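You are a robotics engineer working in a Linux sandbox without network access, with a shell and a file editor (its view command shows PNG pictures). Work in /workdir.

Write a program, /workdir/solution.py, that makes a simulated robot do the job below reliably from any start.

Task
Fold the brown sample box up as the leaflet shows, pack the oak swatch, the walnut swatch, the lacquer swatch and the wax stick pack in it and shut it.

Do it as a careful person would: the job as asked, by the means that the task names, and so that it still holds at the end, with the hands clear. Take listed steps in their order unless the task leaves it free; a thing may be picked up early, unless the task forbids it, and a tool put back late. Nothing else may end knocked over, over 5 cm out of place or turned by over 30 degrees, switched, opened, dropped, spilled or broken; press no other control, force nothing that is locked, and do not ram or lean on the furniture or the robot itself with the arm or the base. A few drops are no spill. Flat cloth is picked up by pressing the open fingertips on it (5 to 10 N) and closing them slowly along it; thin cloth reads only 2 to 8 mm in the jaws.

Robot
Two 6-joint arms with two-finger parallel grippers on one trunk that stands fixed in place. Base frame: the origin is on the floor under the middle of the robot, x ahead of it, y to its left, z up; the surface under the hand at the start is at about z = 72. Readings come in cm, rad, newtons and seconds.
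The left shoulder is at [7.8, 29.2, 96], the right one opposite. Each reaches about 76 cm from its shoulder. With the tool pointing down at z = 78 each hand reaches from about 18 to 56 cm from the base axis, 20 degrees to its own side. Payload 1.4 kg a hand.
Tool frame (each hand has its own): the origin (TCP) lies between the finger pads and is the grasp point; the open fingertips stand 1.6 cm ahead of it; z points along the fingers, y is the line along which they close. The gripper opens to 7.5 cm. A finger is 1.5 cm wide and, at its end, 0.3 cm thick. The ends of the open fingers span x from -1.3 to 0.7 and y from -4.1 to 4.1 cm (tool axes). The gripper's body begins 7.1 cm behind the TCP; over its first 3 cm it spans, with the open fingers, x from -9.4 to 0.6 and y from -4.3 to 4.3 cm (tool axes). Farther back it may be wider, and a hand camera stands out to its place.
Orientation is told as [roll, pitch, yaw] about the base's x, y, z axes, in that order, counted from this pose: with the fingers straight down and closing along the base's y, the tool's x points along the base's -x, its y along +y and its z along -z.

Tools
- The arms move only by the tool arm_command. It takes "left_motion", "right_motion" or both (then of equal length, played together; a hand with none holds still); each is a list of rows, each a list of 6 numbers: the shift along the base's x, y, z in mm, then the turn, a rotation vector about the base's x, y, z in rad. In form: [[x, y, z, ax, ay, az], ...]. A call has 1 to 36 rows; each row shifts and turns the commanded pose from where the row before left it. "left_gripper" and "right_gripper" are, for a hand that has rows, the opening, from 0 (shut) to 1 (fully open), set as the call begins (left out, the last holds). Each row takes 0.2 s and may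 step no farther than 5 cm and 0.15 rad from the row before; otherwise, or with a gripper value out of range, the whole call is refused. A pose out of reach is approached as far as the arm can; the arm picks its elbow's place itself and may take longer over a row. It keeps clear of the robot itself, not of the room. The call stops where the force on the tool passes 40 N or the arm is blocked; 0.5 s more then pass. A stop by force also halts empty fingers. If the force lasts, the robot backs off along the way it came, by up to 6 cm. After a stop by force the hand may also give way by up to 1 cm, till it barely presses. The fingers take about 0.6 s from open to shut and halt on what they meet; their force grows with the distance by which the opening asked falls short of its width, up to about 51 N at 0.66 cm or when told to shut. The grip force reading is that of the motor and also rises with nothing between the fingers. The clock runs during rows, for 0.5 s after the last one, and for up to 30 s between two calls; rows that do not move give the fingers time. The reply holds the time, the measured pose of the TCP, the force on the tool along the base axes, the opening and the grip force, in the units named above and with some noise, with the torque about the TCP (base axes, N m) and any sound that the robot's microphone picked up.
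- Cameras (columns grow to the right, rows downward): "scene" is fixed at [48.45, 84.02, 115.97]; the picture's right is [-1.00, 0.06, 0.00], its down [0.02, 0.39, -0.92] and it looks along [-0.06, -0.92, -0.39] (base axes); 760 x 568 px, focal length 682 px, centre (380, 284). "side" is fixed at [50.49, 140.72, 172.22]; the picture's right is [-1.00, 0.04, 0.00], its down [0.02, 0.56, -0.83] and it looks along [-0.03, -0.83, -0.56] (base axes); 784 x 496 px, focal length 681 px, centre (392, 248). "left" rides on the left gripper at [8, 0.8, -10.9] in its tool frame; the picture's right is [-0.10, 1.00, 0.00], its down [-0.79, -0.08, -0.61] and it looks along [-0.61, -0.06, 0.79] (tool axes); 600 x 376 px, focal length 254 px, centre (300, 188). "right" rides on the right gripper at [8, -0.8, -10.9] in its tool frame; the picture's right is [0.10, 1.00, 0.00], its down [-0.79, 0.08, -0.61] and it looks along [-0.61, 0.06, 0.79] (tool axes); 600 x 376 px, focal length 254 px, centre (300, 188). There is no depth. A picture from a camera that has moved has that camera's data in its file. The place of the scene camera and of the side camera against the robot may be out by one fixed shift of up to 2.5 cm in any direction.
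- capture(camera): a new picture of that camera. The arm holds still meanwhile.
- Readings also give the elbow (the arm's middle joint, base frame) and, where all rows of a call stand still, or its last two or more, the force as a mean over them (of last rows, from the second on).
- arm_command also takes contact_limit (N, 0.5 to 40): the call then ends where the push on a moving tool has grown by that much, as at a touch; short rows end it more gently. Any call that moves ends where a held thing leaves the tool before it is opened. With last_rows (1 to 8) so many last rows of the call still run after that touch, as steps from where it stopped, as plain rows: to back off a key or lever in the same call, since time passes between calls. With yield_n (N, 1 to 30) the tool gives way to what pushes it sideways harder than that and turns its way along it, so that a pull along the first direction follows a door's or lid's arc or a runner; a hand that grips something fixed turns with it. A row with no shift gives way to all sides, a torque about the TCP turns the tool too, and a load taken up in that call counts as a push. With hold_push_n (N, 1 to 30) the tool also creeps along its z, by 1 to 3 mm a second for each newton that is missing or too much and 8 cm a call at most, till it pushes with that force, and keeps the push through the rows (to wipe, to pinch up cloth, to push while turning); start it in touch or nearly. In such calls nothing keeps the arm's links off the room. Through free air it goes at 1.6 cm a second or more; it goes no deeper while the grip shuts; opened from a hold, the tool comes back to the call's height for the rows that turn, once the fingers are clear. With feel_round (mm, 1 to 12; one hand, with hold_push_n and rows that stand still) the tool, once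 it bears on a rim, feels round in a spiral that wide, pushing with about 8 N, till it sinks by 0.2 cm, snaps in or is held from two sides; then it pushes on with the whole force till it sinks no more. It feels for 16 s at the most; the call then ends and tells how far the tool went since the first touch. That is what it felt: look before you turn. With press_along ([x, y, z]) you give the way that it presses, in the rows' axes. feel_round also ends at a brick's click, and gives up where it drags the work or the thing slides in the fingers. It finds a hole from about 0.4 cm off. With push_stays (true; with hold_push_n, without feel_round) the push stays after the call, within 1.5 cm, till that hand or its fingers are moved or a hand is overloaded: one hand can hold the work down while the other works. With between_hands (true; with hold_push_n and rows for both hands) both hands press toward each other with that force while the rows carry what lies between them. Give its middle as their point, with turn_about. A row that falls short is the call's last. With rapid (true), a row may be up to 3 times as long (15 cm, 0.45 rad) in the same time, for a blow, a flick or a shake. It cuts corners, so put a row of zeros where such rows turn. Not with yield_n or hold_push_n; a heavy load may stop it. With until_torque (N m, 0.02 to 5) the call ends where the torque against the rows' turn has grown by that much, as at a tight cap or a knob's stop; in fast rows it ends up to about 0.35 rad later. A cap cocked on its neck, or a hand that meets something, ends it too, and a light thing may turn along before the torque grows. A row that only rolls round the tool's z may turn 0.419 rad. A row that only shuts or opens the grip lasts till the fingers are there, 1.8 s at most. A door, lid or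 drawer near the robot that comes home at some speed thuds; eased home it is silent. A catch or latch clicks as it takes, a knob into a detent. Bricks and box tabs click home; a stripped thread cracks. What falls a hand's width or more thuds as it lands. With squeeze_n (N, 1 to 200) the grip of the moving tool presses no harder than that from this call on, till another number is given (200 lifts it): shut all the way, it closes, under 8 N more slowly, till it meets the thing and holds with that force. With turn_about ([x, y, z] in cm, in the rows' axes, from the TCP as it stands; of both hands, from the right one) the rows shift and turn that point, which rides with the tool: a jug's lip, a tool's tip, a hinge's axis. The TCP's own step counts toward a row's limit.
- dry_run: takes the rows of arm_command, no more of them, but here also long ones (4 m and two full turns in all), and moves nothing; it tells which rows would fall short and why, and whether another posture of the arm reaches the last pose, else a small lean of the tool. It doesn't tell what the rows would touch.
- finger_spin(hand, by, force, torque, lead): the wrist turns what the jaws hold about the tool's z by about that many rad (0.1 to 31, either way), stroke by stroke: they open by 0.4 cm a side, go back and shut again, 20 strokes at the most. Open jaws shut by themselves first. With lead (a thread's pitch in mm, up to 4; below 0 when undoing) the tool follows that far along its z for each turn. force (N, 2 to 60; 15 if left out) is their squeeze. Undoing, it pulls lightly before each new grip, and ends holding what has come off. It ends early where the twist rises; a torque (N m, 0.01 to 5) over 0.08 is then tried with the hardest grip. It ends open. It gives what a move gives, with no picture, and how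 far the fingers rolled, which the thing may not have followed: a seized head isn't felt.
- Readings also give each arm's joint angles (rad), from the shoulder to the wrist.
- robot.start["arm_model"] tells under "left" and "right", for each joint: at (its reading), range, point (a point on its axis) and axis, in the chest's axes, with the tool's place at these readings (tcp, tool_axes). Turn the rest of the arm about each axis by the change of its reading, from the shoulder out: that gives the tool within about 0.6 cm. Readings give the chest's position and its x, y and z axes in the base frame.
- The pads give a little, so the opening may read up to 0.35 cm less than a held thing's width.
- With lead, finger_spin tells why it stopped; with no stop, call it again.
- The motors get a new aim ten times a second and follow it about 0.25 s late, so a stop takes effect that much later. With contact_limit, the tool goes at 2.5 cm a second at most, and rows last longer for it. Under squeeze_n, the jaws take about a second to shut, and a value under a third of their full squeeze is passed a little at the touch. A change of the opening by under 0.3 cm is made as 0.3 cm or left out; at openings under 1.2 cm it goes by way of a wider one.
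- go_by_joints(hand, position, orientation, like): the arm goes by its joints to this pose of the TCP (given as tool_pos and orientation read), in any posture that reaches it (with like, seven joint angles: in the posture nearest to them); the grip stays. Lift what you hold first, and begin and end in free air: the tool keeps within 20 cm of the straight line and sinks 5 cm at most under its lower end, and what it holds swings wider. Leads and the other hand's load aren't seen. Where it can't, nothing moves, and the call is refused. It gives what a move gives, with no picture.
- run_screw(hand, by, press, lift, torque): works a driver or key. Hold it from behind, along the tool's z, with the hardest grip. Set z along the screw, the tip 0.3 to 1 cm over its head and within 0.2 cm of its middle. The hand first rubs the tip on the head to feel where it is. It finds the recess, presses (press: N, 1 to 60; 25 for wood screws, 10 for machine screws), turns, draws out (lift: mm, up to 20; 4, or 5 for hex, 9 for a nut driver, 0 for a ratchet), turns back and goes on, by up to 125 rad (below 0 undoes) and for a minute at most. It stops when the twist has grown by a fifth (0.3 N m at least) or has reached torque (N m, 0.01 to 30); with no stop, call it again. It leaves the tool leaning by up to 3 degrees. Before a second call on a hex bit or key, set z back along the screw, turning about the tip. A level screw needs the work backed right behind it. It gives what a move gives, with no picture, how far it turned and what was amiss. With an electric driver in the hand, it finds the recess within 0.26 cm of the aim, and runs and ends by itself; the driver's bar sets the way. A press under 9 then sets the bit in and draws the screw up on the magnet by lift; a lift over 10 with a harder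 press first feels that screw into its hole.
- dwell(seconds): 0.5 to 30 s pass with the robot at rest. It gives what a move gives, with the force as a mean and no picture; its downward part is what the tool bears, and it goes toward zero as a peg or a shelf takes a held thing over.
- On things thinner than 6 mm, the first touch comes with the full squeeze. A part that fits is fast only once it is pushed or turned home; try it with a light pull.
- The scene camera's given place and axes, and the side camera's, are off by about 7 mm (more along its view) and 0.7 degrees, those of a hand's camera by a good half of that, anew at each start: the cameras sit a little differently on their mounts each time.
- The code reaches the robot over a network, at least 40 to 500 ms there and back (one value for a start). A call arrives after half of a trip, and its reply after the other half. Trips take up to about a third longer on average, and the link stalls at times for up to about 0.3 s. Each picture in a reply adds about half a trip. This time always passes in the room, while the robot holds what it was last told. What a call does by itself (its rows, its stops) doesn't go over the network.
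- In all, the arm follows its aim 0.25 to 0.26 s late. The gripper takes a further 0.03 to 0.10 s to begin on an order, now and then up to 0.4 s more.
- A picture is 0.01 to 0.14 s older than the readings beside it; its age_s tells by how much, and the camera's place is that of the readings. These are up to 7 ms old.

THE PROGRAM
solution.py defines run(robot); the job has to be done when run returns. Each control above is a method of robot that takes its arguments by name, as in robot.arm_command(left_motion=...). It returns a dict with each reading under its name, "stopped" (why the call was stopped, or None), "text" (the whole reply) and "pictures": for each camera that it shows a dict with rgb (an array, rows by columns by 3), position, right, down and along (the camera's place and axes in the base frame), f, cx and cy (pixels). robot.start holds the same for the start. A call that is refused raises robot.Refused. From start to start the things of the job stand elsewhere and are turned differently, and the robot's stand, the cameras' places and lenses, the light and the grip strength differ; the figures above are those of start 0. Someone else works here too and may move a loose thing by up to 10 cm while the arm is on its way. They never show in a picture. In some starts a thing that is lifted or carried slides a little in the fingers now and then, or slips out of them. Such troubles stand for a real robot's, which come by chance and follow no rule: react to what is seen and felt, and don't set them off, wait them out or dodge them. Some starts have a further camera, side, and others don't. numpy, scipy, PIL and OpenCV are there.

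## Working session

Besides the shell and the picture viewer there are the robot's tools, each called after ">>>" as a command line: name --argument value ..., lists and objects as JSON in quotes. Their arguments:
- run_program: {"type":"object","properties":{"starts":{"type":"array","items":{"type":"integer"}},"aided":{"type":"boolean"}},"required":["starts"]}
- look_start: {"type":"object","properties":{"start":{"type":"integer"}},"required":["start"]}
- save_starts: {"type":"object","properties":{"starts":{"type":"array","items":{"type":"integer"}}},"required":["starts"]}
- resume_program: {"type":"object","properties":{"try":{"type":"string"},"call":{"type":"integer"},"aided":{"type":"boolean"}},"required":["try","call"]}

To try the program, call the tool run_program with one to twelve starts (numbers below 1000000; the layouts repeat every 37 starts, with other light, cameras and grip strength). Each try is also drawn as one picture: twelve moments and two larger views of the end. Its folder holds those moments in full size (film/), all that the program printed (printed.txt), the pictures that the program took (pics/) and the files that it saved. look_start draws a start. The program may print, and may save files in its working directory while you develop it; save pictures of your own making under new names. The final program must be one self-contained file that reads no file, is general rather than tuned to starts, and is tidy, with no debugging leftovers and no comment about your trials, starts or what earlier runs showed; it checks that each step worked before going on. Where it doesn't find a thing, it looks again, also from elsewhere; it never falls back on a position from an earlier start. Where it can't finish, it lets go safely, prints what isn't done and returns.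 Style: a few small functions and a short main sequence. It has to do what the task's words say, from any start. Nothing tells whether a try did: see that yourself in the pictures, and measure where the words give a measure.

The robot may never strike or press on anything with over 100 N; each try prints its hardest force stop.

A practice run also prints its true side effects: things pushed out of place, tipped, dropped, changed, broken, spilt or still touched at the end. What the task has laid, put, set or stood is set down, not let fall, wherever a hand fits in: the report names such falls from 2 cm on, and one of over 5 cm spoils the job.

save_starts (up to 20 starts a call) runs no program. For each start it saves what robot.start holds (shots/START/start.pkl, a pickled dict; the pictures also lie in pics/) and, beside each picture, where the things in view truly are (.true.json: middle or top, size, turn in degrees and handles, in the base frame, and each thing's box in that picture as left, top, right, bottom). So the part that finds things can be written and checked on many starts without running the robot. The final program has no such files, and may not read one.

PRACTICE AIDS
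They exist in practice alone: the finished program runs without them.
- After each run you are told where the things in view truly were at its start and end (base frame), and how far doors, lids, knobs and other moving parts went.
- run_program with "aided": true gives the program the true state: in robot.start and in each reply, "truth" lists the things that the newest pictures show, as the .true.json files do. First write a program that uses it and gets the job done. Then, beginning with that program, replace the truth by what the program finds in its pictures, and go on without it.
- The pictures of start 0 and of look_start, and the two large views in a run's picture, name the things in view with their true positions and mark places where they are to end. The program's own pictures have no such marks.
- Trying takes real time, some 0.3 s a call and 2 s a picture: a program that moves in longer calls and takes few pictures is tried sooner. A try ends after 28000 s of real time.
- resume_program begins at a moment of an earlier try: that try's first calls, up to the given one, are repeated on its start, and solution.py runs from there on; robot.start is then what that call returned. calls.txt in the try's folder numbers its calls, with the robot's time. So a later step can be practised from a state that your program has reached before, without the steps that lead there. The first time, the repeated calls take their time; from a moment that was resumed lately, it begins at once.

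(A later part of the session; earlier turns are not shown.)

>>> run_program --starts '[39,40,41,42,49,51,54,59,63,66,67,71]' --aided true

```text
start 39: the program ran to its end; ended at 2039 s after 831 calls; force stops 0; side effects: none; picture: runs/072_start39/film.png
truly, at the start (base frame, cm): brown sample box middle [41.5, -23.7, 72.1], turned -161.0 degrees; oak swatch middle [59.1, -11.3, 72.9], turned -165.0 degrees; brown sample box inside top [41.5, -23.9, 72.3], turned -161.0 degrees; walnut swatch middle [51.6, 2.6, 72.9], turned -120.0 degrees; lacquer swatch middle [53.7, 14.9, 72.9], turned -144.0 degrees; wax stick pack middle [69.0, 4.1, 72.9], turned -138.0 degrees; brown sample box front wall middle [38.3, -14.3, 72.1], turned to -0.0 degrees (shut 90.0, open 0.0); brown sample box right front ear middle [27.8, -17.6, 72.1], turned to -0.0 degrees (shut 90.0, open 0.0); brown sample box wall top middle [37.4, -11.7, 72.1], turned to -0.0 degrees (shut 90.0, open 0.0); brown sample box right side middle [31.1, -27.3, 72.1], turned to 0.0 degrees (shut 90.0, open 0.0); brown sample box inner wall middle [36.5, -9.2, 72.1], turned to 0.0 degrees (shut 90.0, open 0.0); brown sample box left front ear middle [48.6, -10.5, 72.1], turned to -0.0 degrees (shut 90.0, open 0.0); brown sample box back wall middle [44.7, -33.2, 72.1], turned to -0.0 degrees (shut 90.0, open 0.0); brown sample box right back ear middle [34.3, -36.7, 72.1], turned to 0.0 degrees (shut 90.0, open 0.0); brown sample box left side middle [51.9, -20.2, 72.1], turned to 0.0 degrees (shut 90.0, open 0.0); brown sample box left back ear middle [55.1, -29.6, 72.1], turned to 0.0 degrees (shut 90.0, open 0.0)
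truly, at the end (base frame, cm): brown sample box middle [38.4, -11.9, 72.1], turned -166.0 degrees; oak swatch middle [42.6, -15.1, 73.2], turned 12.0 degrees; brown sample box inside top [38.5, -12.0, 72.3], turned -166.0 degrees; walnut swatch middle [36.2, -16.4, 73.2], turned -166.0 degrees; lacquer swatch middle [53.7, 14.9, 72.9], turned -144.0 degrees; wax stick pack middle [69.0, 4.1, 72.9], turned -138.0 degrees; brown sample box right lid wing middle [34.7, -30.0, 80.4], turned to 101.3 degrees (shut 90.0, open 0.0); brown sample box lid flap middle [43.8, -34.0, 84.5], turned to 77.9 degrees (shut 90.0, open 0.0); brown sample box lid middle [42.5, -28.9, 78.8], turned to -0.1 degrees (shut 90.0, open 0.0); brown sample box right back ear middle [34.3, -20.6, 74.5], turned to 86.6 degrees (shut 90.0, open 0.0); brown sample box left lid wing middle [50.0, -26.4, 80.4], turned to 101.5 degrees (shut 90.0, open 0.0); brown sample box back wall middle [40.7, -21.2, 73.5], turned to 34.0 degrees (shut 90.0, open 0.0); brown sample box right side middle [30.0, -13.9, 74.5], turned to 89.1 degrees (shut 90.0, open 0.0); brown sample box left back ear middle [46.1, -17.9, 74.5], turned to 84.1 degrees (shut 90.0, open 0.0); brown sample box right front ear middle [31.1, -6.1, 74.5], turned to 89.6 degrees (shut 90.0, open 0.0); watch pillow middle [-4.2, -62.2, 73.9], turned -45.0 degrees
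truly, parts that move: brown sample box front wall turns from 90 (shut) to 0 (open) degrees: -0 at the start, -0.4 to 90.8 on the way, 89.4 at the end; brown sample box right front ear turns from 90 (shut) to 0 (open) degrees: -0 at the start, -13.8 to 149.8 on the way, 89.6 at the end; brown sample box wall top turns from 90 (shut) to 0 (open) degrees: -0 at the start, -0 to 89.7 on the way, 87.9 at the end; brown sample box right side turns from 90 (shut) to 0 (open) degrees: 0 at the start, 0 to 141.1 on the way, 89.1 at the end; brown sample box inner wall turns from 90 (shut) to 0 (open) degrees: 0 at the start, -0.1 to 127.9 on the way, 91.2 at the end; brown sample box left front ear turns from 90 (shut) to 0 (open) degrees: -0 at the start, -41.7 to 141.4 on the way, 89.6 at the end; brown sample box back wall turns from 90 (shut) to 0 (open) degrees: -0 at the start, -1.1 to 74.8 on the way, 34 at the end; brown sample box right back ear turns from 90 (shut) to 0 (open) degrees: 0 at the start, -13.7 to 148 on the way, 86.6 at the end
Stopped: the lacquer swatch is not where it was. Not done: pack the swatches and the wax stick pack; shut the lid.

start 40: the program ran to its end; ended at 1123 s after 452 calls; force stops 0; side effects: samples is still touched; picture: runs/072_start40/film.png
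truly, at the start (base frame, cm): brown sample box middle [40.6, -13.2, 72.1], turned -169.0 degrees; oak swatch middle [52.2, 12.4, 72.9], turned -77.0 degrees; brown sample box inside top [40.7, -13.4, 72.3], turned -169.0 degrees; walnut swatch middle [67.7, 2.5, 72.9], turned 32.0 degrees; lacquer swatch middle [61.1, -7.3, 72.9], turned -154.0 degrees; wax stick pack middle [74.2, 13.6, 72.9], turned -176.0 degrees; brown sample box right side middle [29.8, -15.3, 72.1], turned to 0.0 degrees (shut 90.0, open 0.0); brown sample box right back ear middle [31.8, -25.1, 72.1], turned to 0.0 degrees (shut 90.0, open 0.0); brown sample box back wall middle [42.6, -23.1, 72.1], turned to -0.0 degrees (shut 90.0, open 0.0); brown sample box right lid wing middle [34.6, -34.6, 72.1], turned to 0.0 degrees (shut 90.0, open 0.0); brown sample box right front ear middle [27.9, -5.3, 72.1], turned to -0.0 degrees (shut 90.0, open 0.0); brown sample box lid middle [44.4, -32.4, 72.1], turned to 0.0 degrees (shut 90.0, open 0.0); brown sample box front wall middle [38.7, -3.4, 72.1], turned to -0.0 degrees (shut 90.0, open 0.0); brown sample box left back ear middle [53.3, -20.9, 72.1], turned to 0.0 degrees (shut 90.0, open 0.0); brown sample box left side middle [51.5, -11.1, 72.1], turned to 0.0 degrees (shut 90.0, open 0.0); brown sample box wall top middle [38.2, -0.8, 72.1], turned to -0.0 degrees (shut 90.0, open 0.0)
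truly, at the end (base frame, cm): brown sample box middle [32.8, -10.3, 72.1], turned 137.0 degrees; oak swatch middle [52.2, 12.4, 72.9], turned -77.0 degrees; brown sample box inside top [32.6, -10.4, 72.3], turned 137.0 degrees; walnut swatch middle [67.7, 2.5, 72.9], turned 32.0 degrees; lacquer swatch middle [45.6, -55.9, 72.9], turned 144.0 degrees; wax stick pack middle [74.2, 13.6, 72.9], turned -176.0 degrees; brown sample box left back ear middle [32.0, -19.8, 74.4], turned to 86.5 degrees (shut 90.0, open 0.0); brown sample box back wall middle [26.0, -17.7, 72.2], turned to 0.0 degrees (shut 90.0, open 0.0); brown sample box left side middle [39.1, -16.1, 74.5], turned to 91.3 degrees (shut 90.0, open 0.0); brown sample box right back ear middle [23.2, -11.7, 74.6], turned to 86.2 degrees (shut 90.0, open 0.0); brown sample box right side middle [26.4, -4.4, 74.5], turned to 88.4 degrees (shut 90.0, open 0.0); brown sample box left front ear middle [42.5, -8.3, 74.4], turned to 74.3 degrees (shut 90.0, open 0.0); brown sample box right front ear middle [33.6, -0.9, 74.6], turned to 86.6 degrees (shut 90.0, open 0.0); brown sample box front wall middle [39.6, -2.9, 72.2], turned to 0.1 degrees (shut 90.0, open 0.0); brown sample box wall top middle [41.4, -1.0, 72.2], turned to 0.1 degrees (shut 90.0, open 0.0); brown sample box lid middle [19.5, -24.6, 72.2], turned to -0.0 degrees (shut 90.0, open 0.0)
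truly, parts that move: brown sample box right side turns from 90 (shut) to 0 (open) degrees: 0 at the start, 0 to 147.5 on the way, 88.4 at the end; brown sample box right back ear turns from 90 (shut) to 0 (open) degrees: 0 at the start, -27.8 to 148.5 on the way, 86.2 at the end; brown sample box back wall turns from 90 (shut) to 0 (open) degrees: -0 at the start, -2.1 to 1.6 on the way, 0 at the end; brown sample box right lid wing turns from 90 (shut) to 0 (open) degrees: 0 at the start, 0 to 0.1 on the way, 0.1 at the end; brown sample box right front ear turns from 90 (shut) to 0 (open) degrees: -0 at the start, -27.4 to 149.3 on the way, 86.6 at the end; brown sample box lid turns from 90 (shut) to 0 (open) degrees: 0 at the start, -0.3 to 0.3 on the way, -0 at the end; brown sample box front wall turns from 90 (shut) to 0 (open) degrees: -0 at the start, -0.6 to 4.9 on the way, 0.1 at the end; brown sample box left back ear turns from 90 (shut) to 0 (open) degrees: 0 at the start, -63.8 to 148.8 on the way, 86.5 at the end
Stopped: a pose was out of reach. Not done: fold up and lock the front wall; fold the lid's flaps; pack the swatches and the wax stick pack; shut the lid.

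start 41: the program ran to its end; ended at 1946 s after 804 calls; force stops 0; side effects: none; picture: runs/072_start41/film.png
truly, at the start (base frame, cm): brown sample box middle [47.2, -16.2, 72.1], turned -135.0 degrees; oak swatch middle [67.3, 16.9, 72.9], turned 127.0 degrees; brown sample box inside top [47.3, -16.3, 72.3], turned -135.0 degrees; walnut swatch middle [76.0, 13.6, 72.9], turned -105.0 degrees; lacquer swatch middle [65.3, 1.6, 72.9], turned -121.0 degrees; wax stick pack middle [57.0, 17.4, 72.9], turned -14.0 degrees; brown sample box right front ear middle [32.1, -16.8, 72.1], turned to -0.0 degrees (shut 90.0, open 0.0); brown sample box inner wall middle [36.3, -5.4, 72.1], turned to 0.0 degrees (shut 90.0, open 0.0); brown sample box wall top middle [38.1, -7.3, 72.1], turned to -0.0 degrees (shut 90.0, open 0.0); brown sample box front wall middle [40.0, -9.1, 72.1], turned to -0.0 degrees (shut 90.0, open 0.0); brown sample box right side middle [39.4, -24.0, 72.1], turned to 0.0 degrees (shut 90.0, open 0.0); brown sample box left front ear middle [47.6, -1.2, 72.1], turned to -0.0 degrees (shut 90.0, open 0.0); brown sample box left side middle [54.9, -8.4, 72.1], turned to 0.0 degrees (shut 90.0, open 0.0); brown sample box right back ear middle [46.5, -31.0, 72.1], turned to 0.0 degrees (shut 90.0, open 0.0); brown sample box back wall middle [54.3, -23.3, 72.1], turned to -0.0 degrees (shut 90.0, open 0.0); brown sample box left back ear middle [62.0, -15.4, 72.1], turned to 0.0 degrees (shut 90.0, open 0.0)
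truly, at the end (base frame, cm): brown sample box middle [40.4, -10.3, 72.1], turned -163.0 degrees; oak swatch middle [44.8, -12.7, 73.2], turned -73.0 degrees; brown sample box inside top [40.5, -10.5, 72.3], turned -163.0 degrees; walnut swatch middle [76.0, 13.6, 72.9], turned -105.0 degrees; lacquer swatch middle [50.1, -45.0, 72.9], turned 162.0 degrees; wax stick pack middle [47.5, 8.9, 72.9], turned -27.0 degrees; brown sample box right lid wing middle [37.7, -28.6, 80.4], turned to 101.7 degrees (shut 90.0, open 0.0); brown sample box lid flap middle [46.9, -32.1, 84.6], turned to 77.4 degrees (shut 90.0, open 0.0); brown sample box lid middle [45.4, -27.1, 78.8], turned to -0.1 degrees (shut 90.0, open 0.0); brown sample box right back ear middle [36.8, -19.2, 74.5], turned to 87.6 degrees (shut 90.0, open 0.0); watch pillow middle [6.4, -58.7, 73.9], turned -45.0 degrees; watch pillow middle [14.1, -66.5, 73.9], turned -45.0 degrees; brown sample box right side middle [32.1, -12.8, 74.5], turned to 89.2 degrees (shut 90.0, open 0.0); brown sample box left lid wing middle [52.8, -24.1, 80.4], turned to 99.5 degrees (shut 90.0, open 0.0); brown sample box back wall middle [43.2, -19.5, 73.5], turned to 34.1 degrees (shut 90.0, open 0.0); long divider middle [3.0, -67.7, 74.7], turned -45.0 degrees
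truly, parts that move: brown sample box right front ear turns from 90 (shut) to 0 (open) degrees: -0 at the start, -16.5 to 148.5 on the way, 89.6 at the end; brown sample box inner wall turns from 90 (shut) to 0 (open) degrees: 0 at the start, -0.1 to 135.5 on the way, 99.9 at the end; brown sample box wall top turns from 90 (shut) to 0 (open) degrees: -0 at the start, -0.3 to 80.8 on the way, 79 at the end; brown sample box front wall turns from 90 (shut) to 0 (open) degrees: -0 at the start, -0.1 to 90.5 on the way, 89.5 at the end; brown sample box right side turns from 90 (shut) to 0 (open) degrees: 0 at the start, 0 to 142.4 on the way, 89.2 at the end; brown sample box left front ear turns from 90 (shut) to 0 (open) degrees: -0 at the start, -42.3 to 141.6 on the way, 89.6 at the end; brown sample box left side turns from 90 (shut) to 0 (open) degrees: 0 at the start, 0 to 151.6 on the way, 88.8 at the end; brown sample box right back ear turns from 90 (shut) to 0 (open) degrees: 0 at the start, -16.5 to 149.5 on the way, 87.6 at the end
Stopped: the fingers missed the walnut swatch. Not done: pack the swatches and the wax stick pack; shut the lid.

start 42: the program ran to its end; ended at 2174 s after 854 calls; force stops 1, the hardest at 40 N; side effects: none; picture: runs/072_start42/film.png
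truly, at the start (base frame, cm): brown sample box middle [50.5, -28.6, 72.1], turned -138.0 degrees; oak swatch middle [49.5, 0.0, 72.9], turned 42.0 degrees; brown sample box inside top [50.6, -28.8, 72.3], turned -138.0 degrees; walnut swatch middle [59.4, 9.2, 72.9], turned -100.0 degrees; lacquer swatch middle [59.1, -2.7, 72.9], turned 119.0 degrees; wax stick pack middle [45.1, 6.7, 72.9], turned 152.0 degrees; brown sample box right front ear middle [35.4, -28.4, 72.1], turned to -0.0 degrees (shut 90.0, open 0.0); brown sample box inner wall middle [40.2, -17.2, 72.1], turned to 0.0 degrees (shut 90.0, open 0.0); brown sample box wall top middle [41.9, -19.2, 72.1], turned to -0.0 degrees (shut 90.0, open 0.0); brown sample box front wall middle [43.7, -21.2, 72.1], turned to -0.0 degrees (shut 90.0, open 0.0); brown sample box right side middle [42.3, -36.0, 72.1], turned to 0.0 degrees (shut 90.0, open 0.0); brown sample box left front ear middle [51.8, -13.7, 72.1], turned to -0.0 degrees (shut 90.0, open 0.0); brown sample box right back ear middle [49.0, -43.4, 72.1], turned to 0.0 degrees (shut 90.0, open 0.0); brown sample box left side middle [58.6, -21.2, 72.1], turned to 0.0 degrees (shut 90.0, open 0.0); brown sample box back wall middle [57.2, -36.1, 72.1], turned to -0.0 degrees (shut 90.0, open 0.0); brown sample box left back ear middle [65.3, -28.6, 72.1], turned to 0.0 degrees (shut 90.0, open 0.0)
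truly, at the end (base frame, cm): brown sample box middle [39.5, -9.7, 72.1], turned -164.0 degrees; oak swatch middle [43.8, -12.9, 73.2], turned 16.0 degrees; brown sample box inside top [39.5, -9.9, 72.3], turned -164.0 degrees; walnut swatch middle [37.8, -13.8, 73.2], turned -164.0 degrees; lacquer swatch middle [41.9, -6.1, 73.2], turned 107.0 degrees; wax stick pack middle [35.8, -8.1, 73.2], turned 16.0 degrees; brown sample box right back ear middle [35.8, -18.4, 74.5], turned to 89.4 degrees (shut 90.0, open 0.0); brown sample box right lid wing middle [32.1, -12.3, 75.2], turned to 103.1 degrees (shut 90.0, open 0.0); brown sample box right side middle [31.2, -12.1, 74.5], turned to 89.6 degrees (shut 90.0, open 0.0); brown sample box back wall middle [41.7, -17.2, 74.5], turned to 87.3 degrees (shut 90.0, open 0.0); watch pillow middle [10.6, -70.0, 73.9], turned -45.0 degrees; brown sample box lid middle [39.7, -10.4, 76.9], turned to 92.1 degrees (shut 90.0, open 0.0); brown sample box left back ear middle [47.3, -15.1, 74.4], turned to 89.5 degrees (shut 90.0, open 0.0)
truly, parts that move: brown sample box right front ear turns from 90 (shut) to 0 (open) degrees: -0 at the start, -21.1 to 149 on the way, 89.6 at the end; brown sample box inner wall turns from 90 (shut) to 0 (open) degrees: 0 at the start, -0.1 to 133.4 on the way, 87.5 at the end; brown sample box wall top turns from 90 (shut) to 0 (open) degrees: -0 at the start, -0.2 to 93.8 on the way, 91.6 at the end; brown sample box front wall turns from 90 (shut) to 0 (open) degrees: -0 at the start, -0.1 to 90.6 on the way, 89.4 at the end; brown sample box right side turns from 90 (shut) to 0 (open) degrees: 0 at the start, 0 to 144 on the way, 89.6 at the end; brown sample box left front ear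 turns from 90 (shut) to 0 (open) degrees: -0 at the start, -60.7 to 148.3 on the way, 89.6 at the end; brown sample box right back ear turns from 90 (shut) to 0 (open) degrees: 0 at the start, -21.1 to 150.1 on the way, 89.4 at the end; brown sample box left side turns from 90 (shut) to 0 (open) degrees: 0 at the start, 0 to 156.9 on the way, 91.1 at the end
The box is folded, packed and shut.

start 49: the program ran to its end; ended at 2339 s after 936 calls; force stops 0; side effects: none; picture: runs/072_start49/film.png
truly, at the start (base frame, cm): brown sample box middle [37.8, -0.3, 72.1], turned -144.0 degrees; oak swatch middle [77.6, 22.1, 72.9], turned -78.0 degrees; brown sample box inside top [37.9, -0.5, 72.3], turned -144.0 degrees; walnut swatch middle [65.1, 11.2, 72.9], turned -116.0 degrees; lacquer swatch middle [56.1, 17.3, 72.9], turned 179.0 degrees; wax stick pack middle [66.0, 25.2, 72.9], turned 15.0 degrees; brown sample box right side middle [28.9, -6.7, 72.1], turned to 0.0 degrees (shut 90.0, open 0.0); brown sample box right back ear middle [34.7, -14.8, 72.1], turned to 0.0 degrees (shut 90.0, open 0.0); brown sample box back wall middle [43.7, -8.5, 72.1], turned to -0.0 degrees (shut 90.0, open 0.0); brown sample box right front ear middle [22.9, 1.6, 72.1], turned to -0.0 degrees (shut 90.0, open 0.0); brown sample box right lid wing middle [41.2, -22.3, 72.1], turned to 0.0 degrees (shut 90.0, open 0.0); brown sample box front wall middle [32.0, 7.8, 72.1], turned to -0.0 degrees (shut 90.0, open 0.0); brown sample box lid middle [49.2, -16.2, 72.1], turned to -0.0 degrees (shut 90.0, open 0.0); brown sample box wall top middle [30.4, 10.0, 72.1], turned to -0.0 degrees (shut 90.0, open 0.0); brown sample box left side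 middle [46.8, 6.1, 72.1], turned to 0.0 degrees (shut 90.0, open 0.0); brown sample box inner wall middle [28.9, 12.2, 72.1], turned to -0.0 degrees (shut 90.0, open 0.0)
truly, at the end (base frame, cm): brown sample box middle [33.1, -16.7, 72.1], turned 172.0 degrees; oak swatch middle [36.0, -21.5, 73.2], turned 172.0 degrees; brown sample box inside top [33.0, -16.8, 72.3], turned 172.0 degrees; walnut swatch middle [29.7, -20.5, 73.2], turned 171.0 degrees; lacquer swatch middle [30.3, -13.2, 73.2], turned 172.0 degrees; wax stick pack middle [36.7, -14.7, 73.2], turned -97.0 degrees; brown sample box right back ear middle [26.2, -23.1, 74.4], turned to 89.5 degrees (shut 90.0, open 0.0); brown sample box back wall middle [32.0, -24.4, 74.5], turned to 87.5 degrees (shut 90.0, open 0.0); brown sample box left back ear middle [38.0, -24.8, 74.5], turned to 89.4 degrees (shut 90.0, open 0.0); brown sample box lid middle [33.0, -17.4, 76.6], turned to 94.8 degrees (shut 90.0, open 0.0); watch pillow middle [10.6, -55.9, 73.9], turned -45.0 degrees; brown sample box right lid wing middle [25.2, -16.1, 74.8], turned to 101.1 degrees (shut 90.0, open 0.0); watch pillow middle [2.8, -48.1, 73.9], turned -45.0 degrees; brown sample box right side middle [24.5, -15.5, 74.5], turned to 91.3 degrees (shut 90.0, open 0.0); brown sample box left lid wing middle [41.0, -18.2, 74.8], turned to 93.0 degrees (shut 90.0, open 0.0); brown sample box left side middle [41.6, -17.9, 74.5], turned to 89.7 degrees (shut 90.0, open 0.0)
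truly, parts that move: brown sample box right side turns from 90 (shut) to 0 (open) degrees: 0 at the start, 0 to 155.7 on the way, 91.3 at the end; brown sample box right back ear turns from 90 (shut) to 0 (open) degrees: 0 at the start, -62.1 to 149.5 on the way, 89.5 at the end; brown sample box back wall turns from 90 (shut) to 0 (open) degrees: -0 at the start, -1.5 to 90.5 on the way, 87.5 at the end; brown sample box right front ear turns from 90 (shut) to 0 (open) degrees: -0 at the start, -62.2 to 147.8 on the way, 89.6 at the end; brown sample box right lid wing turns from 90 (shut) to 0 (open) degrees: 0 at the start, 0 to 170.4 on the way, 101.1 at the end; brown sample box front wall turns from 90 (shut) to 0 (open) degrees: -0 at the start, -0 to 90.6 on the way, 89.4 at the end; brown sample box lid turns from 90 (shut) to 0 (open) degrees: -0 at the start, -2.9 to 95.1 on the way, 94.8 at the end; brown sample box wall top turns from 90 (shut) to 0 (open) degrees: -0 at the start, -7.2 to 94 on the way, 84.9 at the end
The box is folded, packed and shut.

start 51: the program ran to its end; ended at 1932 s after 765 calls; force stops 3, the hardest at 40 N; side effects: none; picture: runs/072_start51/film.png
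truly, at the start (base frame, cm): brown sample box middle [31.0, -10.3, 72.1], turned -123.0 degrees; oak swatch middle [47.3, 14.5, 72.9], turned -117.0 degrees; brown sample box inside top [31.2, -10.4, 72.3], turned -123.0 degrees; walnut swatch middle [70.9, 6.3, 72.9], turned 88.0 degrees; lacquer swatch middle [62.2, 13.4, 72.9], turned 18.0 degrees; wax stick pack middle [60.4, 2.1, 72.9], turned -70.0 degrees; brown sample box right side middle [25.0, -19.6, 72.1], turned to 0.0 degrees (shut 90.0, open 0.0); brown sample box back wall middle [39.4, -15.8, 72.1], turned to -0.0 degrees (shut 90.0, open 0.0); brown sample box front wall middle [22.6, -4.9, 72.1], turned to -0.0 degrees (shut 90.0, open 0.0); brown sample box right back ear middle [33.4, -25.0, 72.1], turned to 0.0 degrees (shut 90.0, open 0.0); brown sample box right front ear middle [16.4, -14.0, 72.1], turned to -0.0 degrees (shut 90.0, open 0.0); brown sample box wall top middle [20.4, -3.4, 72.1], turned to -0.0 degrees (shut 90.0, open 0.0); brown sample box left side middle [37.0, -1.1, 72.1], turned to 0.0 degrees (shut 90.0, open 0.0); brown sample box inner wall middle [18.2, -1.9, 72.1], turned to -0.0 degrees (shut 90.0, open 0.0); brown sample box left back ear middle [45.4, -6.6, 72.1], turned to 0.0 degrees (shut 90.0, open 0.0); brown sample box left front ear middle [28.5, 4.5, 72.1], turned to -0.0 degrees (shut 90.0, open 0.0)
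truly, at the end (base frame, cm): brown sample box middle [39.5, -9.9, 72.1], turned -166.0 degrees; oak swatch middle [43.6, -12.7, 73.2], turned -167.0 degrees; brown sample box inside top [39.6, -10.1, 72.3], turned -166.0 degrees; walnut swatch middle [37.8, -14.3, 73.2], turned 14.0 degrees; lacquer swatch middle [42.3, -6.9, 73.2], turned -76.0 degrees; wax stick pack middle [35.8, -8.0, 73.2], turned -165.0 degrees; brown sample box right back ear middle [35.4, -18.5, 74.5], turned to 89.3 degrees (shut 90.0, open 0.0); brown sample box right lid wing middle [32.0, -12.0, 76.4], turned to 103.1 degrees (shut 90.0, open 0.0); brown sample box back wall middle [41.3, -17.5, 74.5], turned to 86.4 degrees (shut 90.0, open 0.0); brown sample box right side middle [31.1, -11.9, 74.5], turned to 89.9 degrees (shut 90.0, open 0.0); brown sample box lid middle [39.7, -10.8, 78.1], turned to 83.4 degrees (shut 90.0, open 0.0); watch pillow middle [7.1, -66.5, 73.9], turned -45.0 degrees; brown sample box left back ear middle [47.0, -15.7, 74.5], turned to 89.4 degrees (shut 90.0, open 0.0); brown sample box right front ear middle [32.2, -4.1, 74.5], turned to 89.6 degrees (shut 90.0, open 0.0); brown sample box lid flap middle [38.0, -3.7, 77.5], turned to 91.6 degrees (shut 90.0, open 0.0)
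truly, parts that move: brown sample box right side turns from 90 (shut) to 0 (open) degrees: 0 at the start, 0 to 142 on the way, 89.9 at the end; brown sample box back wall turns from 90 (shut) to 0 (open) degrees: -0 at the start, -1 to 90.6 on the way, 86.4 at the end; brown sample box front wall turns from 90 (shut) to 0 (open) degrees: -0 at the start, -0.1 to 90.6 on the way, 89.4 at the end; brown sample box right back ear turns from 90 (shut) to 0 (open) degrees: 0 at the start, -15.2 to 149.4 on the way, 89.3 at the end; brown sample box right front ear turns from 90 (shut) to 0 (open) degrees: -0 at the start, -15.2 to 149.1 on the way, 89.6 at the end; brown sample box wall top turns from 90 (shut) to 0 (open) degrees: -0 at the start, -0.2 to 93.8 on the way, 92 at the end; brown sample box left side turns from 90 (shut) to 0 (open) degrees: 0 at the start, 0 to 152.7 on the way, 90.9 at the end; brown sample box inner wall turns from 90 (shut) to 0 (open) degrees: -0 at the start, -0 to 127.9 on the way, 87.1 at the end
The box is folded, packed and shut.

start 54: the program ran to its end; ended at 2150 s after 870 calls; force stops 0; side effects: none; picture: runs/072_start54/film.png
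truly, at the start (base frame, cm): brown sample box middle [38.3, -12.4, 72.1], turned -134.0 degrees; oak swatch middle [55.4, 20.8, 72.9], turned 96.0 degrees; brown sample box inside top [38.4, -12.6, 72.3], turned -134.0 degrees; walnut swatch middle [44.4, 15.7, 72.9], turned 167.0 degrees; lacquer swatch middle [75.2, 20.5, 72.9], turned 99.0 degrees; wax stick pack middle [66.4, 8.3, 72.9], turned 107.0 degrees; brown sample box right front ear middle [23.3, -13.2, 72.1], turned to -0.0 degrees (shut 90.0, open 0.0); brown sample box wall top middle [29.2, -3.6, 72.1], turned to -0.0 degrees (shut 90.0, open 0.0); brown sample box front wall middle [31.1, -5.4, 72.1], turned to -0.0 degrees (shut 90.0, open 0.0); brown sample box inner wall middle [27.3, -1.7, 72.1], turned to 0.0 degrees (shut 90.0, open 0.0); brown sample box right side middle [30.6, -20.3, 72.1], turned to 0.0 degrees (shut 90.0, open 0.0); brown sample box left front ear middle [38.6, 2.6, 72.1], turned to -0.0 degrees (shut 90.0, open 0.0); brown sample box left side middle [46.0, -4.5, 72.1], turned to 0.0 degrees (shut 90.0, open 0.0); brown sample box right back ear middle [37.8, -27.3, 72.1], turned to 0.0 degrees (shut 90.0, open 0.0); brown sample box back wall middle [45.5, -19.4, 72.1], turned to -0.0 degrees (shut 90.0, open 0.0); brown sample box left back ear middle [53.1, -11.5, 72.1], turned to 0.0 degrees (shut 90.0, open 0.0)
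truly, at the end (base frame, cm): brown sample box middle [38.2, -11.0, 72.1], turned -164.0 degrees; oak swatch middle [42.7, -14.0, 73.2], turned 15.0 degrees; brown sample box inside top [38.3, -11.1, 72.3], turned -164.0 degrees; walnut swatch middle [36.5, -15.3, 73.2], turned 15.0 degrees; lacquer swatch middle [40.2, -6.8, 73.2], turned 16.0 degrees; wax stick pack middle [34.2, -9.4, 73.2], turned 16.0 degrees; brown sample box right back ear middle [34.6, -19.7, 74.5], turned to 89.4 degrees (shut 90.0, open 0.0); watch pillow middle [7.1, -59.4, 73.9], turned -45.0 degrees; brown sample box right lid wing middle [30.8, -13.6, 74.8], turned to 101.4 degrees (shut 90.0, open 0.0); brown sample box right side middle [29.9, -13.4, 74.5], turned to 89.9 degrees (shut 90.0, open 0.0); brown sample box back wall middle [40.4, -18.4, 74.5], turned to 87.5 degrees (shut 90.0, open 0.0); brown sample box lid middle [38.4, -11.6, 76.6], turned to 94.4 degrees (shut 90.0, open 0.0); brown sample box left back ear middle [46.1, -16.3, 74.5], turned to 89.4 degrees (shut 90.0, open 0.0); long divider middle [-4.1, -60.6, 74.7], turned -45.0 degrees; brown sample box wall top middle [36.2, -3.9, 76.9], turned to 85.8 degrees (shut 90.0, open 0.0)
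truly, parts that move: brown sample box right front ear turns from 90 (shut) to 0 (open) degrees: -0 at the start, -19 to 149.5 on the way, 89.6 at the end; brown sample box wall top turns from 90 (shut) to 0 (open) degrees: -0 at the start, -0.6 to 87.6 on the way, 85.8 at the end; brown sample box front wall turns from 90 (shut) to 0 (open) degrees: -0 at the start, -0.2 to 90.6 on the way, 89.4 at the end; brown sample box inner wall turns from 90 (shut) to 0 (open) degrees: 0 at the start, 0 to 133.3 on the way, 93.3 at the end; brown sample box right side turns from 90 (shut) to 0 (open) degrees: 0 at the start, 0 to 142.7 on the way, 89.9 at the end; brown sample box left front ear turns from 90 (shut) to 0 (open) degrees: -0 at the start, -23.4 to 141.4 on the way, 89.6 at the end; brown sample box left side turns from 90 (shut) to 0 (open) degrees: 0 at the start, 0 to 146.2 on the way, 89.7 at the end; brown sample box right back ear turns from 90 (shut) to 0 (open) degrees: 0 at the start, -19.1 to 147.9 on the way, 89.4 at the end
The box is folded, packed and shut.

start 59: the program ran to its end; ended at 2452 s after 977 calls; force stops 0; side effects: none; picture: runs/072_start59/film.png
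truly, at the start (base frame, cm): brown sample box middle [38.3, -11.7, 72.1], turned -155.0 degrees; oak swatch middle [46.8, 19.5, 72.9], turned -75.0 degrees; brown sample box inside top [38.4, -11.9, 72.3], turned -155.0 degrees; walnut swatch middle [57.7, 21.5, 72.9], turned -71.0 degrees; lacquer swatch middle [54.5, 8.6, 72.9], turned -1.0 degrees; wax stick pack middle [65.0, 3.3, 72.9], turned -169.0 degrees; brown sample box back wall middle [42.6, -20.8, 72.1], turned to -0.0 degrees (shut 90.0, open 0.0); brown sample box right side middle [28.4, -16.4, 72.1], turned to 0.0 degrees (shut 90.0, open 0.0); brown sample box right back ear middle [32.7, -25.4, 72.1], turned to 0.0 degrees (shut 90.0, open 0.0); brown sample box front wall middle [34.0, -2.7, 72.1], turned to -0.0 degrees (shut 90.0, open 0.0); brown sample box left side middle [48.3, -7.0, 72.1], turned to 0.0 degrees (shut 90.0, open 0.0); brown sample box left back ear middle [52.5, -16.0, 72.1], turned to 0.0 degrees (shut 90.0, open 0.0); brown sample box right front ear middle [24.0, -7.2, 72.1], turned to -0.0 degrees (shut 90.0, open 0.0); brown sample box wall top middle [32.8, -0.2, 72.1], turned to -0.0 degrees (shut 90.0, open 0.0); brown sample box lid middle [46.7, -29.3, 72.1], turned to 0.0 degrees (shut 90.0, open 0.0); brown sample box inner wall middle [31.7, 2.2, 72.1], turned to 0.0 degrees (shut 90.0, open 0.0)
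truly, at the end (base frame, cm): brown sample box middle [40.4, -12.5, 72.1], turned -166.0 degrees; oak swatch middle [44.1, -13.2, 73.2], turned -166.0 degrees; brown sample box inside top [40.4, -12.7, 72.3], turned -166.0 degrees; walnut swatch middle [37.5, -14.9, 73.2], turned -167.0 degrees; lacquer swatch middle [42.7, -7.9, 73.2], turned 14.0 degrees; wax stick pack middle [36.5, -9.5, 73.2], turned -167.0 degrees; brown sample box right lid wing middle [34.1, -19.6, 81.7], turned to 103.5 degrees (shut 90.0, open 0.0); brown sample box lid flap middle [41.1, -15.4, 90.3], turned to -7.2 degrees (shut 90.0, open 0.0); brown sample box lid middle [42.1, -19.3, 82.2], turned to 64.9 degrees (shut 90.0, open 0.0); brown sample box right back ear middle [36.4, -21.1, 74.4], turned to 88.4 degrees (shut 90.0, open 0.0); brown sample box right side middle [32.0, -14.6, 74.5], turned to 91.6 degrees (shut 90.0, open 0.0); watch pillow middle [7.1, -59.4, 73.9], turned -45.0 degrees; brown sample box back wall middle [42.5, -21.3, 74.1], turned to 53.6 degrees (shut 90.0, open 0.0); brown sample box left lid wing middle [49.2, -15.9, 81.7], turned to 103.5 degrees (shut 90.0, open 0.0); brown sample box left back ear middle [47.9, -18.3, 74.4], turned to 88.4 degrees (shut 90.0, open 0.0); brown sample box right front ear middle [33.1, -6.7, 74.4], turned to 89.6 degrees (shut 90.0, open 0.0)
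truly, parts that move: brown sample box back wall turns from 90 (shut) to 0 (open) degrees: -0 at the start, -1.5 to 90.5 on the way, 53.6 at the end; brown sample box right side turns from 90 (shut) to 0 (open) degrees: 0 at the start, 0 to 141.9 on the way, 91.6 at the end; brown sample box right back ear turns from 90 (shut) to 0 (open) degrees: 0 at the start, -12.2 to 145.6 on the way, 88.4 at the end; brown sample box front wall turns from 90 (shut) to 0 (open) degrees: -0 at the start, -0.1 to 90.6 on the way, 89.6 at the end; brown sample box left side turns from 90 (shut) to 0 (open) degrees: 0 at the start, 0 to 150.4 on the way, 91.6 at the end; brown sample box left back ear turns from 90 (shut) to 0 (open) degrees: 0 at the start, -37.9 to 150.3 on the way, 88.4 at the end; brown sample box right front ear turns from 90 (shut) to 0 (open) degrees: -0 at the start, -12 to 150.3 on the way, 89.6 at the end; brown sample box wall top turns from 90 (shut) to 0 (open) degrees: -0 at the start, -0.2 to 81.9 on the way, 77.3 at the end
Stopped: the lid did not stay shut. Not done: shut the lid.

start 63: the program ran to its end; ended at 2191 s after 903 calls; force stops 0; side effects: none; picture: runs/072_start63/film.png
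truly, at the start (base frame, cm): brown sample box middle [29.7, -8.4, 72.1], turned -135.0 degrees; oak swatch middle [48.1, 9.2, 72.9], turned -93.0 degrees; brown sample box inside top [29.8, -8.5, 72.3], turned -135.0 degrees; walnut swatch middle [57.9, 14.3, 72.9], turned 62.0 degrees; lacquer swatch middle [61.7, -5.4, 72.9], turned 161.0 degrees; wax stick pack middle [68.8, 4.9, 72.9], turned 45.0 degrees; brown sample box left front ear middle [30.2, 6.6, 72.1], turned to -0.0 degrees (shut 90.0, open 0.0); brown sample box left side middle [37.4, -0.6, 72.1], turned to 0.0 degrees (shut 90.0, open 0.0); brown sample box back wall middle [36.8, -15.5, 72.1], turned to -0.0 degrees (shut 90.0, open 0.0); brown sample box wall top middle [20.7, 0.6, 72.1], turned to -0.0 degrees (shut 90.0, open 0.0); brown sample box front wall middle [22.6, -1.3, 72.1], turned to -0.0 degrees (shut 90.0, open 0.0); brown sample box inner wall middle [18.8, 2.4, 72.1], turned to -0.0 degrees (shut 90.0, open 0.0); brown sample box right side middle [21.9, -16.2, 72.1], turned to 0.0 degrees (shut 90.0, open 0.0); brown sample box right back ear middle [29.0, -23.2, 72.1], turned to 0.0 degrees (shut 90.0, open 0.0); brown sample box left back ear middle [44.5, -7.6, 72.1], turned to 0.0 degrees (shut 90.0, open 0.0); brown sample box lid middle [43.5, -22.1, 72.1], turned to -0.0 degrees (shut 90.0, open 0.0)
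truly, at the end (base frame, cm): brown sample box middle [40.6, -11.2, 72.1], turned -168.0 degrees; oak swatch middle [44.7, -12.0, 73.2], turned -167.0 degrees; brown sample box inside top [40.6, -11.4, 72.3], turned -168.0 degrees; walnut swatch middle [37.1, -12.8, 73.2], turned 0.0 degrees; lacquer swatch middle [37.3, -8.0, 74.2], turned -89.0 degrees; wax stick pack middle [42.8, -6.7, 73.2], turned 13.0 degrees; brown sample box right lid wing middle [34.1, -17.9, 81.5], turned to 103.5 degrees (shut 90.0, open 0.0); brown sample box lid middle [42.0, -17.8, 82.1], turned to 66.5 degrees (shut 90.0, open 0.0); brown sample box lid flap middle [40.8, -12.4, 88.3], turned to 56.7 degrees (shut 90.0, open 0.0); brown sample box right back ear middle [36.4, -19.7, 74.4], turned to 88.4 degrees (shut 90.0, open 0.0); brown sample box back wall middle [42.5, -20.0, 74.1], turned to 54.2 degrees (shut 90.0, open 0.0); brown sample box right side middle [32.2, -13.1, 74.5], turned to 91.6 degrees (shut 90.0, open 0.0); brown sample box left lid wing middle [49.3, -14.5, 81.5], turned to 103.5 degrees (shut 90.0, open 0.0); brown sample box left back ear middle [48.0, -17.2, 74.4], turned to 88.4 degrees (shut 90.0, open 0.0); watch pillow middle [-4.2, -62.2, 73.9], turned -45.0 degrees; brown sample box right front ear middle [33.5, -5.3, 74.4], turned to 89.6 degrees (shut 90.0, open 0.0)
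truly, parts that move: brown sample box left front ear turns from 90 (shut) to 0 (open) degrees: -0 at the start, -41 to 141.8 on the way, 89.6 at the end; brown sample box left side turns from 90 (shut) to 0 (open) degrees: 0 at the start, 0 to 151.3 on the way, 91.6 at the end; brown sample box back wall turns from 90 (shut) to 0 (open) degrees: -0 at the start, -1.3 to 90.5 on the way, 54.2 at the end; brown sample box wall top turns from 90 (shut) to 0 (open) degrees: -0 at the start, -0.3 to 89.2 on the way, 86.3 at the end; brown sample box front wall turns from 90 (shut) to 0 (open) degrees: -0 at the start, -0.1 to 91 on the way, 89.4 at the end; brown sample box inner wall turns from 90 (shut) to 0 (open) degrees: -0 at the start, -0 to 126.5 on the way, 92.8 at the end; brown sample box right side turns from 90 (shut) to 0 (open) degrees: 0 at the start, 0 to 140 on the way, 91.6 at the end; brown sample box right back ear turns from 90 (shut) to 0 (open) degrees: 0 at the start, -12 to 149.5 on the way, 88.4 at the end
Stopped: the lid did not stay shut. Not done: shut the lid.

start 66: the program ran to its end; ended at 1940 s after 837 calls; force stops 1, the hardest at 45 N; side effects: none; picture: runs/072_start66/film.png
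truly, at the start (base frame, cm): brown sample box middle [42.5, -19.9, 72.1], turned -107.0 degrees; oak swatch middle [46.5, -1.3, 72.9], turned -93.0 degrees; brown sample box inside top [42.7, -19.9, 72.3], turned -107.0 degrees; walnut swatch middle [34.6, 15.3, 72.9], turned -128.0 degrees; lacquer swatch middle [31.1, 1.8, 72.9], turned 124.0 degrees; wax stick pack middle [44.9, 18.4, 72.9], turned -112.0 degrees; brown sample box front wall middle [32.9, -16.9, 72.1], turned to -0.0 degrees (shut 90.0, open 0.0); brown sample box wall top middle [30.4, -16.1, 72.1], turned to -0.0 degrees (shut 90.0, open 0.0); brown sample box inner wall middle [27.8, -15.3, 72.1], turned to 0.0 degrees (shut 90.0, open 0.0); brown sample box right front ear middle [29.5, -27.3, 72.1], turned to -0.0 degrees (shut 90.0, open 0.0); brown sample box left front ear middle [36.0, -6.3, 72.1], turned to -0.0 degrees (shut 90.0, open 0.0); brown sample box right side middle [39.2, -30.4, 72.1], turned to 0.0 degrees (shut 90.0, open 0.0); brown sample box left side middle [45.8, -9.3, 72.1], turned to 0.0 degrees (shut 90.0, open 0.0); brown sample box back wall middle [52.1, -22.8, 72.1], turned to -0.0 degrees (shut 90.0, open 0.0); brown sample box right back ear middle [48.8, -33.3, 72.1], turned to 0.0 degrees (shut 90.0, open 0.0); brown sample box left back ear middle [55.3, -12.3, 72.1], turned to 0.0 degrees (shut 90.0, open 0.0)
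truly, at the end (base frame, cm): brown sample box middle [40.2, -11.2, 72.1], turned -167.0 degrees; oak swatch middle [44.5, -14.6, 73.2], turned -168.0 degrees; brown sample box inside top [40.2, -11.3, 72.3], turned -167.0 degrees; walnut swatch middle [38.0, -15.2, 73.2], turned -167.0 degrees; lacquer swatch middle [42.8, -8.2, 73.2], turned -76.0 degrees; wax stick pack middle [36.4, -9.4, 73.2], turned -167.0 degrees; brown sample box right back ear middle [36.0, -19.7, 74.5], turned to 89.4 degrees (shut 90.0, open 0.0); brown sample box right lid wing middle [32.6, -13.3, 75.2], turned to 101.4 degrees (shut 90.0, open 0.0); brown sample box right side middle [31.7, -13.1, 74.5], turned to 90.0 degrees (shut 90.0, open 0.0); brown sample box back wall middle [41.9, -18.7, 74.5], turned to 87.3 degrees (shut 90.0, open 0.0); brown sample box lid middle [40.3, -11.9, 77.0], turned to 91.5 degrees (shut 90.0, open 0.0); brown sample box left back ear middle [47.7, -17.0, 74.5], turned to 89.4 degrees (shut 90.0, open 0.0); brown sample box right front ear middle [32.9, -5.3, 74.5], turned to 89.6 degrees (shut 90.0, open 0.0)
truly, parts that move: brown sample box front wall turns from 90 (shut) to 0 (open) degrees: -0 at the start, -0.7 to 90.6 on the way, 89.4 at the end; brown sample box wall top turns from 90 (shut) to 0 (open) degrees: -0 at the start, -0 to 93.9 on the way, 92 at the end; brown sample box inner wall turns from 90 (shut) to 0 (open) degrees: 0 at the start, -0.1 to 128.7 on the way, 87.1 at the end; brown sample box right front ear turns from 90 (shut) to 0 (open) degrees: -0 at the start, -47.1 to 149.1 on the way, 89.6 at the end; brown sample box left front ear turns from 90 (shut) to 0 (open) degrees: -0 at the start, -13.9 to 142.8 on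 the way, 89.6 at the end; brown sample box right side turns from 90 (shut) to 0 (open) degrees: 0 at the start, 0 to 152.9 on the way, 90 at the end; brown sample box left side turns from 90 (shut) to 0 (open) degrees: 0 at the start, 0 to 142 on the way, 89.6 at the end; brown sample box back wall turns from 90 (shut) to 0 (open) degrees: -0 at the start, -1.4 to 90.5 on the way, 87.3 at the end
The box is folded, packed and shut.

start 67: the program ran to its end; ended at 1824 s after 732 calls; force stops 0; side effects: none; picture: runs/072_start67/film.png
truly, at the start (base frame, cm): brown sample box middle [41.3, -22.1, 72.1], turned -77.0 degrees; oak swatch middle [56.8, 26.0, 72.9], turned -101.0 degrees; brown sample box inside top [41.5, -22.1, 72.3], turned -77.0 degrees; walnut swatch middle [36.2, -3.2, 72.9], turned -152.0 degrees; lacquer swatch middle [49.3, 12.1, 72.9], turned 69.0 degrees; wax stick pack middle [43.9, 4.3, 72.9], turned -85.0 degrees; brown sample box left front ear middle [28.9, -13.7, 72.1], turned to -0.0 degrees (shut 90.0, open 0.0); brown sample box front wall middle [31.5, -24.3, 72.1], turned to -0.0 degrees (shut 90.0, open 0.0); brown sample box wall top middle [28.9, -24.9, 72.1], turned to -0.0 degrees (shut 90.0, open 0.0); brown sample box inner wall middle [26.3, -25.5, 72.1], turned to -0.0 degrees (shut 90.0, open 0.0); brown sample box left side middle [38.9, -11.4, 72.1], turned to 0.0 degrees (shut 90.0, open 0.0); brown sample box left back ear middle [48.6, -9.2, 72.1], turned to 0.0 degrees (shut 90.0, open 0.0); brown sample box right front ear middle [33.7, -35.1, 72.1], turned to -0.0 degrees (shut 90.0, open 0.0); brown sample box right side middle [43.7, -32.9, 72.1], turned to 0.0 degrees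 (shut 90.0, open 0.0); brown sample box back wall middle [51.1, -20.0, 72.1], turned to -0.0 degrees (shut 90.0, open 0.0); brown sample box left lid wing middle [58.5, -8.1, 72.1], turned to 0.0 degrees (shut 90.0, open 0.0)
truly, at the end (base frame, cm): brown sample box middle [38.0, -10.4, 72.1], turned -164.0 degrees; oak swatch middle [42.6, -13.6, 73.2], turned -163.0 degrees; brown sample box inside top [38.0, -10.6, 72.3], turned -164.0 degrees; walnut swatch middle [36.1, -15.0, 73.2], turned -165.0 degrees; lacquer swatch middle [40.1, -7.2, 73.2], turned 16.0 degrees; wax stick pack middle [34.2, -8.7, 73.2], turned -73.0 degrees; brown sample box right back ear middle [34.2, -19.1, 74.5], turned to 89.4 degrees (shut 90.0, open 0.0); brown sample box right lid wing middle [30.5, -13.1, 74.8], turned to 101.3 degrees (shut 90.0, open 0.0); brown sample box back wall middle [40.1, -17.9, 74.5], turned to 87.5 degrees (shut 90.0, open 0.0); brown sample box right side middle [29.7, -12.8, 74.5], turned to 90.4 degrees (shut 90.0, open 0.0); brown sample box lid middle [38.2, -11.1, 76.6], turned to 94.7 degrees (shut 90.0, open 0.0); brown sample box left back ear middle [45.8, -15.8, 74.5], turned to 89.4 degrees (shut 90.0, open 0.0); brown sample box right front ear middle [30.4, -5.0, 74.5], turned to 89.6 degrees (shut 90.0, open 0.0)
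truly, parts that move: brown sample box left front ear turns from 90 (shut) to 0 (open) degrees: -0 at the start, -27.8 to 148.5 on the way, 89.6 at the end; brown sample box front wall turns from 90 (shut) to 0 (open) degrees: -0 at the start, -0.1 to 90.6 on the way, 89.4 at the end; brown sample box wall top turns from 90 (shut) to 0 (open) degrees: -0 at the start, -0.2 to 94.3 on the way, 92.5 at the end; brown sample box inner wall turns from 90 (shut) to 0 (open) degrees: -0 at the start, -0 to 139.6 on the way, 86.7 at the end; brown sample box left side turns from 90 (shut) to 0 (open) degrees: 0 at the start, 0 to 148.1 on the way, 89.7 at the end; brown sample box left back ear turns from 90 (shut) to 0 (open) degrees: 0 at the start, -28 to 149.3 on the way, 89.4 at the end; brown sample box right front ear turns from 90 (shut) to 0 (open) degrees: -0 at the start, -46.9 to 148.1 on the way, 89.6 at the end; brown sample box right side turns from 90 (shut) to 0 (open) degrees: 0 at the start, 0 to 152.8 on the way, 90.4 at the end
The box is folded, packed and shut.

start 71: the program ran to its end; ended at 1782 s after 752 calls; force stops 1, the hardest at 40 N; side effects: none; picture: runs/072_start71/film.png
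truly, at the start (base frame, cm): brown sample box middle [45.2, -12.7, 72.1], turned -132.0 degrees; oak swatch middle [58.6, 12.5, 72.9], turned 31.0 degrees; brown sample box inside top [45.3, -12.8, 72.3], turned -132.0 degrees; walnut swatch middle [72.6, 20.4, 72.9], turned 53.0 degrees; lacquer swatch middle [65.1, -4.2, 72.9], turned 175.0 degrees; wax stick pack middle [71.1, 5.6, 72.9], turned -149.0 degrees; brown sample box right front ear middle [30.2, -13.9, 72.1], turned to -0.0 degrees (shut 90.0, open 0.0); brown sample box right side middle [37.8, -20.8, 72.1], turned to 0.0 degrees (shut 90.0, open 0.0); brown sample box front wall middle [37.8, -5.9, 72.1], turned to -0.0 degrees (shut 90.0, open 0.0); brown sample box wall top middle [35.8, -4.1, 72.1], turned to -0.0 degrees (shut 90.0, open 0.0); brown sample box inner wall middle [33.9, -2.4, 72.1], turned to 0.0 degrees (shut 90.0, open 0.0); brown sample box right back ear middle [45.2, -27.6, 72.1], turned to 0.0 degrees (shut 90.0, open 0.0); brown sample box left front ear middle [45.1, 2.3, 72.1], turned to -0.0 degrees (shut 90.0, open 0.0); brown sample box back wall middle [52.6, -19.5, 72.1], turned to -0.0 degrees (shut 90.0, open 0.0); brown sample box left side middle [52.6, -4.6, 72.1], turned to 0.0 degrees (shut 90.0, open 0.0); brown sample box right lid wing middle [53.1, -33.5, 72.1], turned to 0.0 degrees (shut 90.0, open 0.0)
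truly, at the end (base frame, cm): brown sample box middle [40.1, -12.7, 72.1], turned -173.0 degrees; oak swatch middle [44.1, -16.6, 73.2], turned 7.0 degrees; brown sample box inside top [40.2, -12.9, 72.3], turned -173.0 degrees; walnut swatch middle [37.7, -16.9, 73.2], turned 7.0 degrees; lacquer swatch middle [43.0, -9.8, 73.2], turned -174.0 degrees; wax stick pack middle [36.6, -10.5, 73.2], turned -173.0 degrees; watch pillow middle [6.4, -51.6, 73.9], turned -45.0 degrees; watch pillow middle [14.1, -59.4, 73.9], turned -45.0 degrees; brown sample box right back ear middle [35.0, -20.7, 74.5], turned to 89.4 degrees (shut 90.0, open 0.0); brown sample box back wall middle [41.0, -20.4, 74.5], turned to 87.5 degrees (shut 90.0, open 0.0); brown sample box right lid wing middle [32.4, -14.1, 74.8], turned to 101.8 degrees (shut 90.0, open 0.0); brown sample box right side middle [31.6, -13.7, 74.5], turned to 90.1 degrees (shut 90.0, open 0.0); long divider middle [3.0, -60.6, 74.7], turned -45.0 degrees; brown sample box lid middle [40.2, -13.4, 76.6], turned to 94.4 degrees (shut 90.0, open 0.0); brown sample box left back ear middle [47.0, -19.3, 74.5], turned to 89.4 degrees (shut 90.0, open 0.0); brown sample box right front ear middle [33.6, -6.1, 74.5], turned to 89.6 degrees (shut 90.0, open 0.0)
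truly, parts that move: brown sample box right front ear turns from 90 (shut) to 0 (open) degrees: -0 at the start, -37.9 to 149.3 on the way, 89.6 at the end; brown sample box right side turns from 90 (shut) to 0 (open) degrees: 0 at the start, 0 to 150.5 on the way, 90.1 at the end; brown sample box front wall turns from 90 (shut) to 0 (open) degrees: -0 at the start, -0.2 to 90.6 on the way, 89.4 at the end; brown sample box wall top turns from 90 (shut) to 0 (open) degrees: -0 at the start, -1 to 89.6 on the way, 88.1 at the end; brown sample box inner wall turns from 90 (shut) to 0 (open) degrees: 0 at the start, -0.3 to 127.2 on the way, 91 at the end; brown sample box right back ear turns from 90 (shut) to 0 (open) degrees: 0 at the start, -38.5 to 150.3 on the way, 89.4 at the end; brown sample box left front ear turns from 90 (shut) to 0 (open) degrees: -0 at the start, -29.8 to 142.8 on the way, 89.6 at the end; brown sample box back wall turns from 90 (shut) to 0 (open) degrees: -0 at the start, -1.2 to 90.5 on the way, 87.5 at the end
The box is folded, packed and shut.
```

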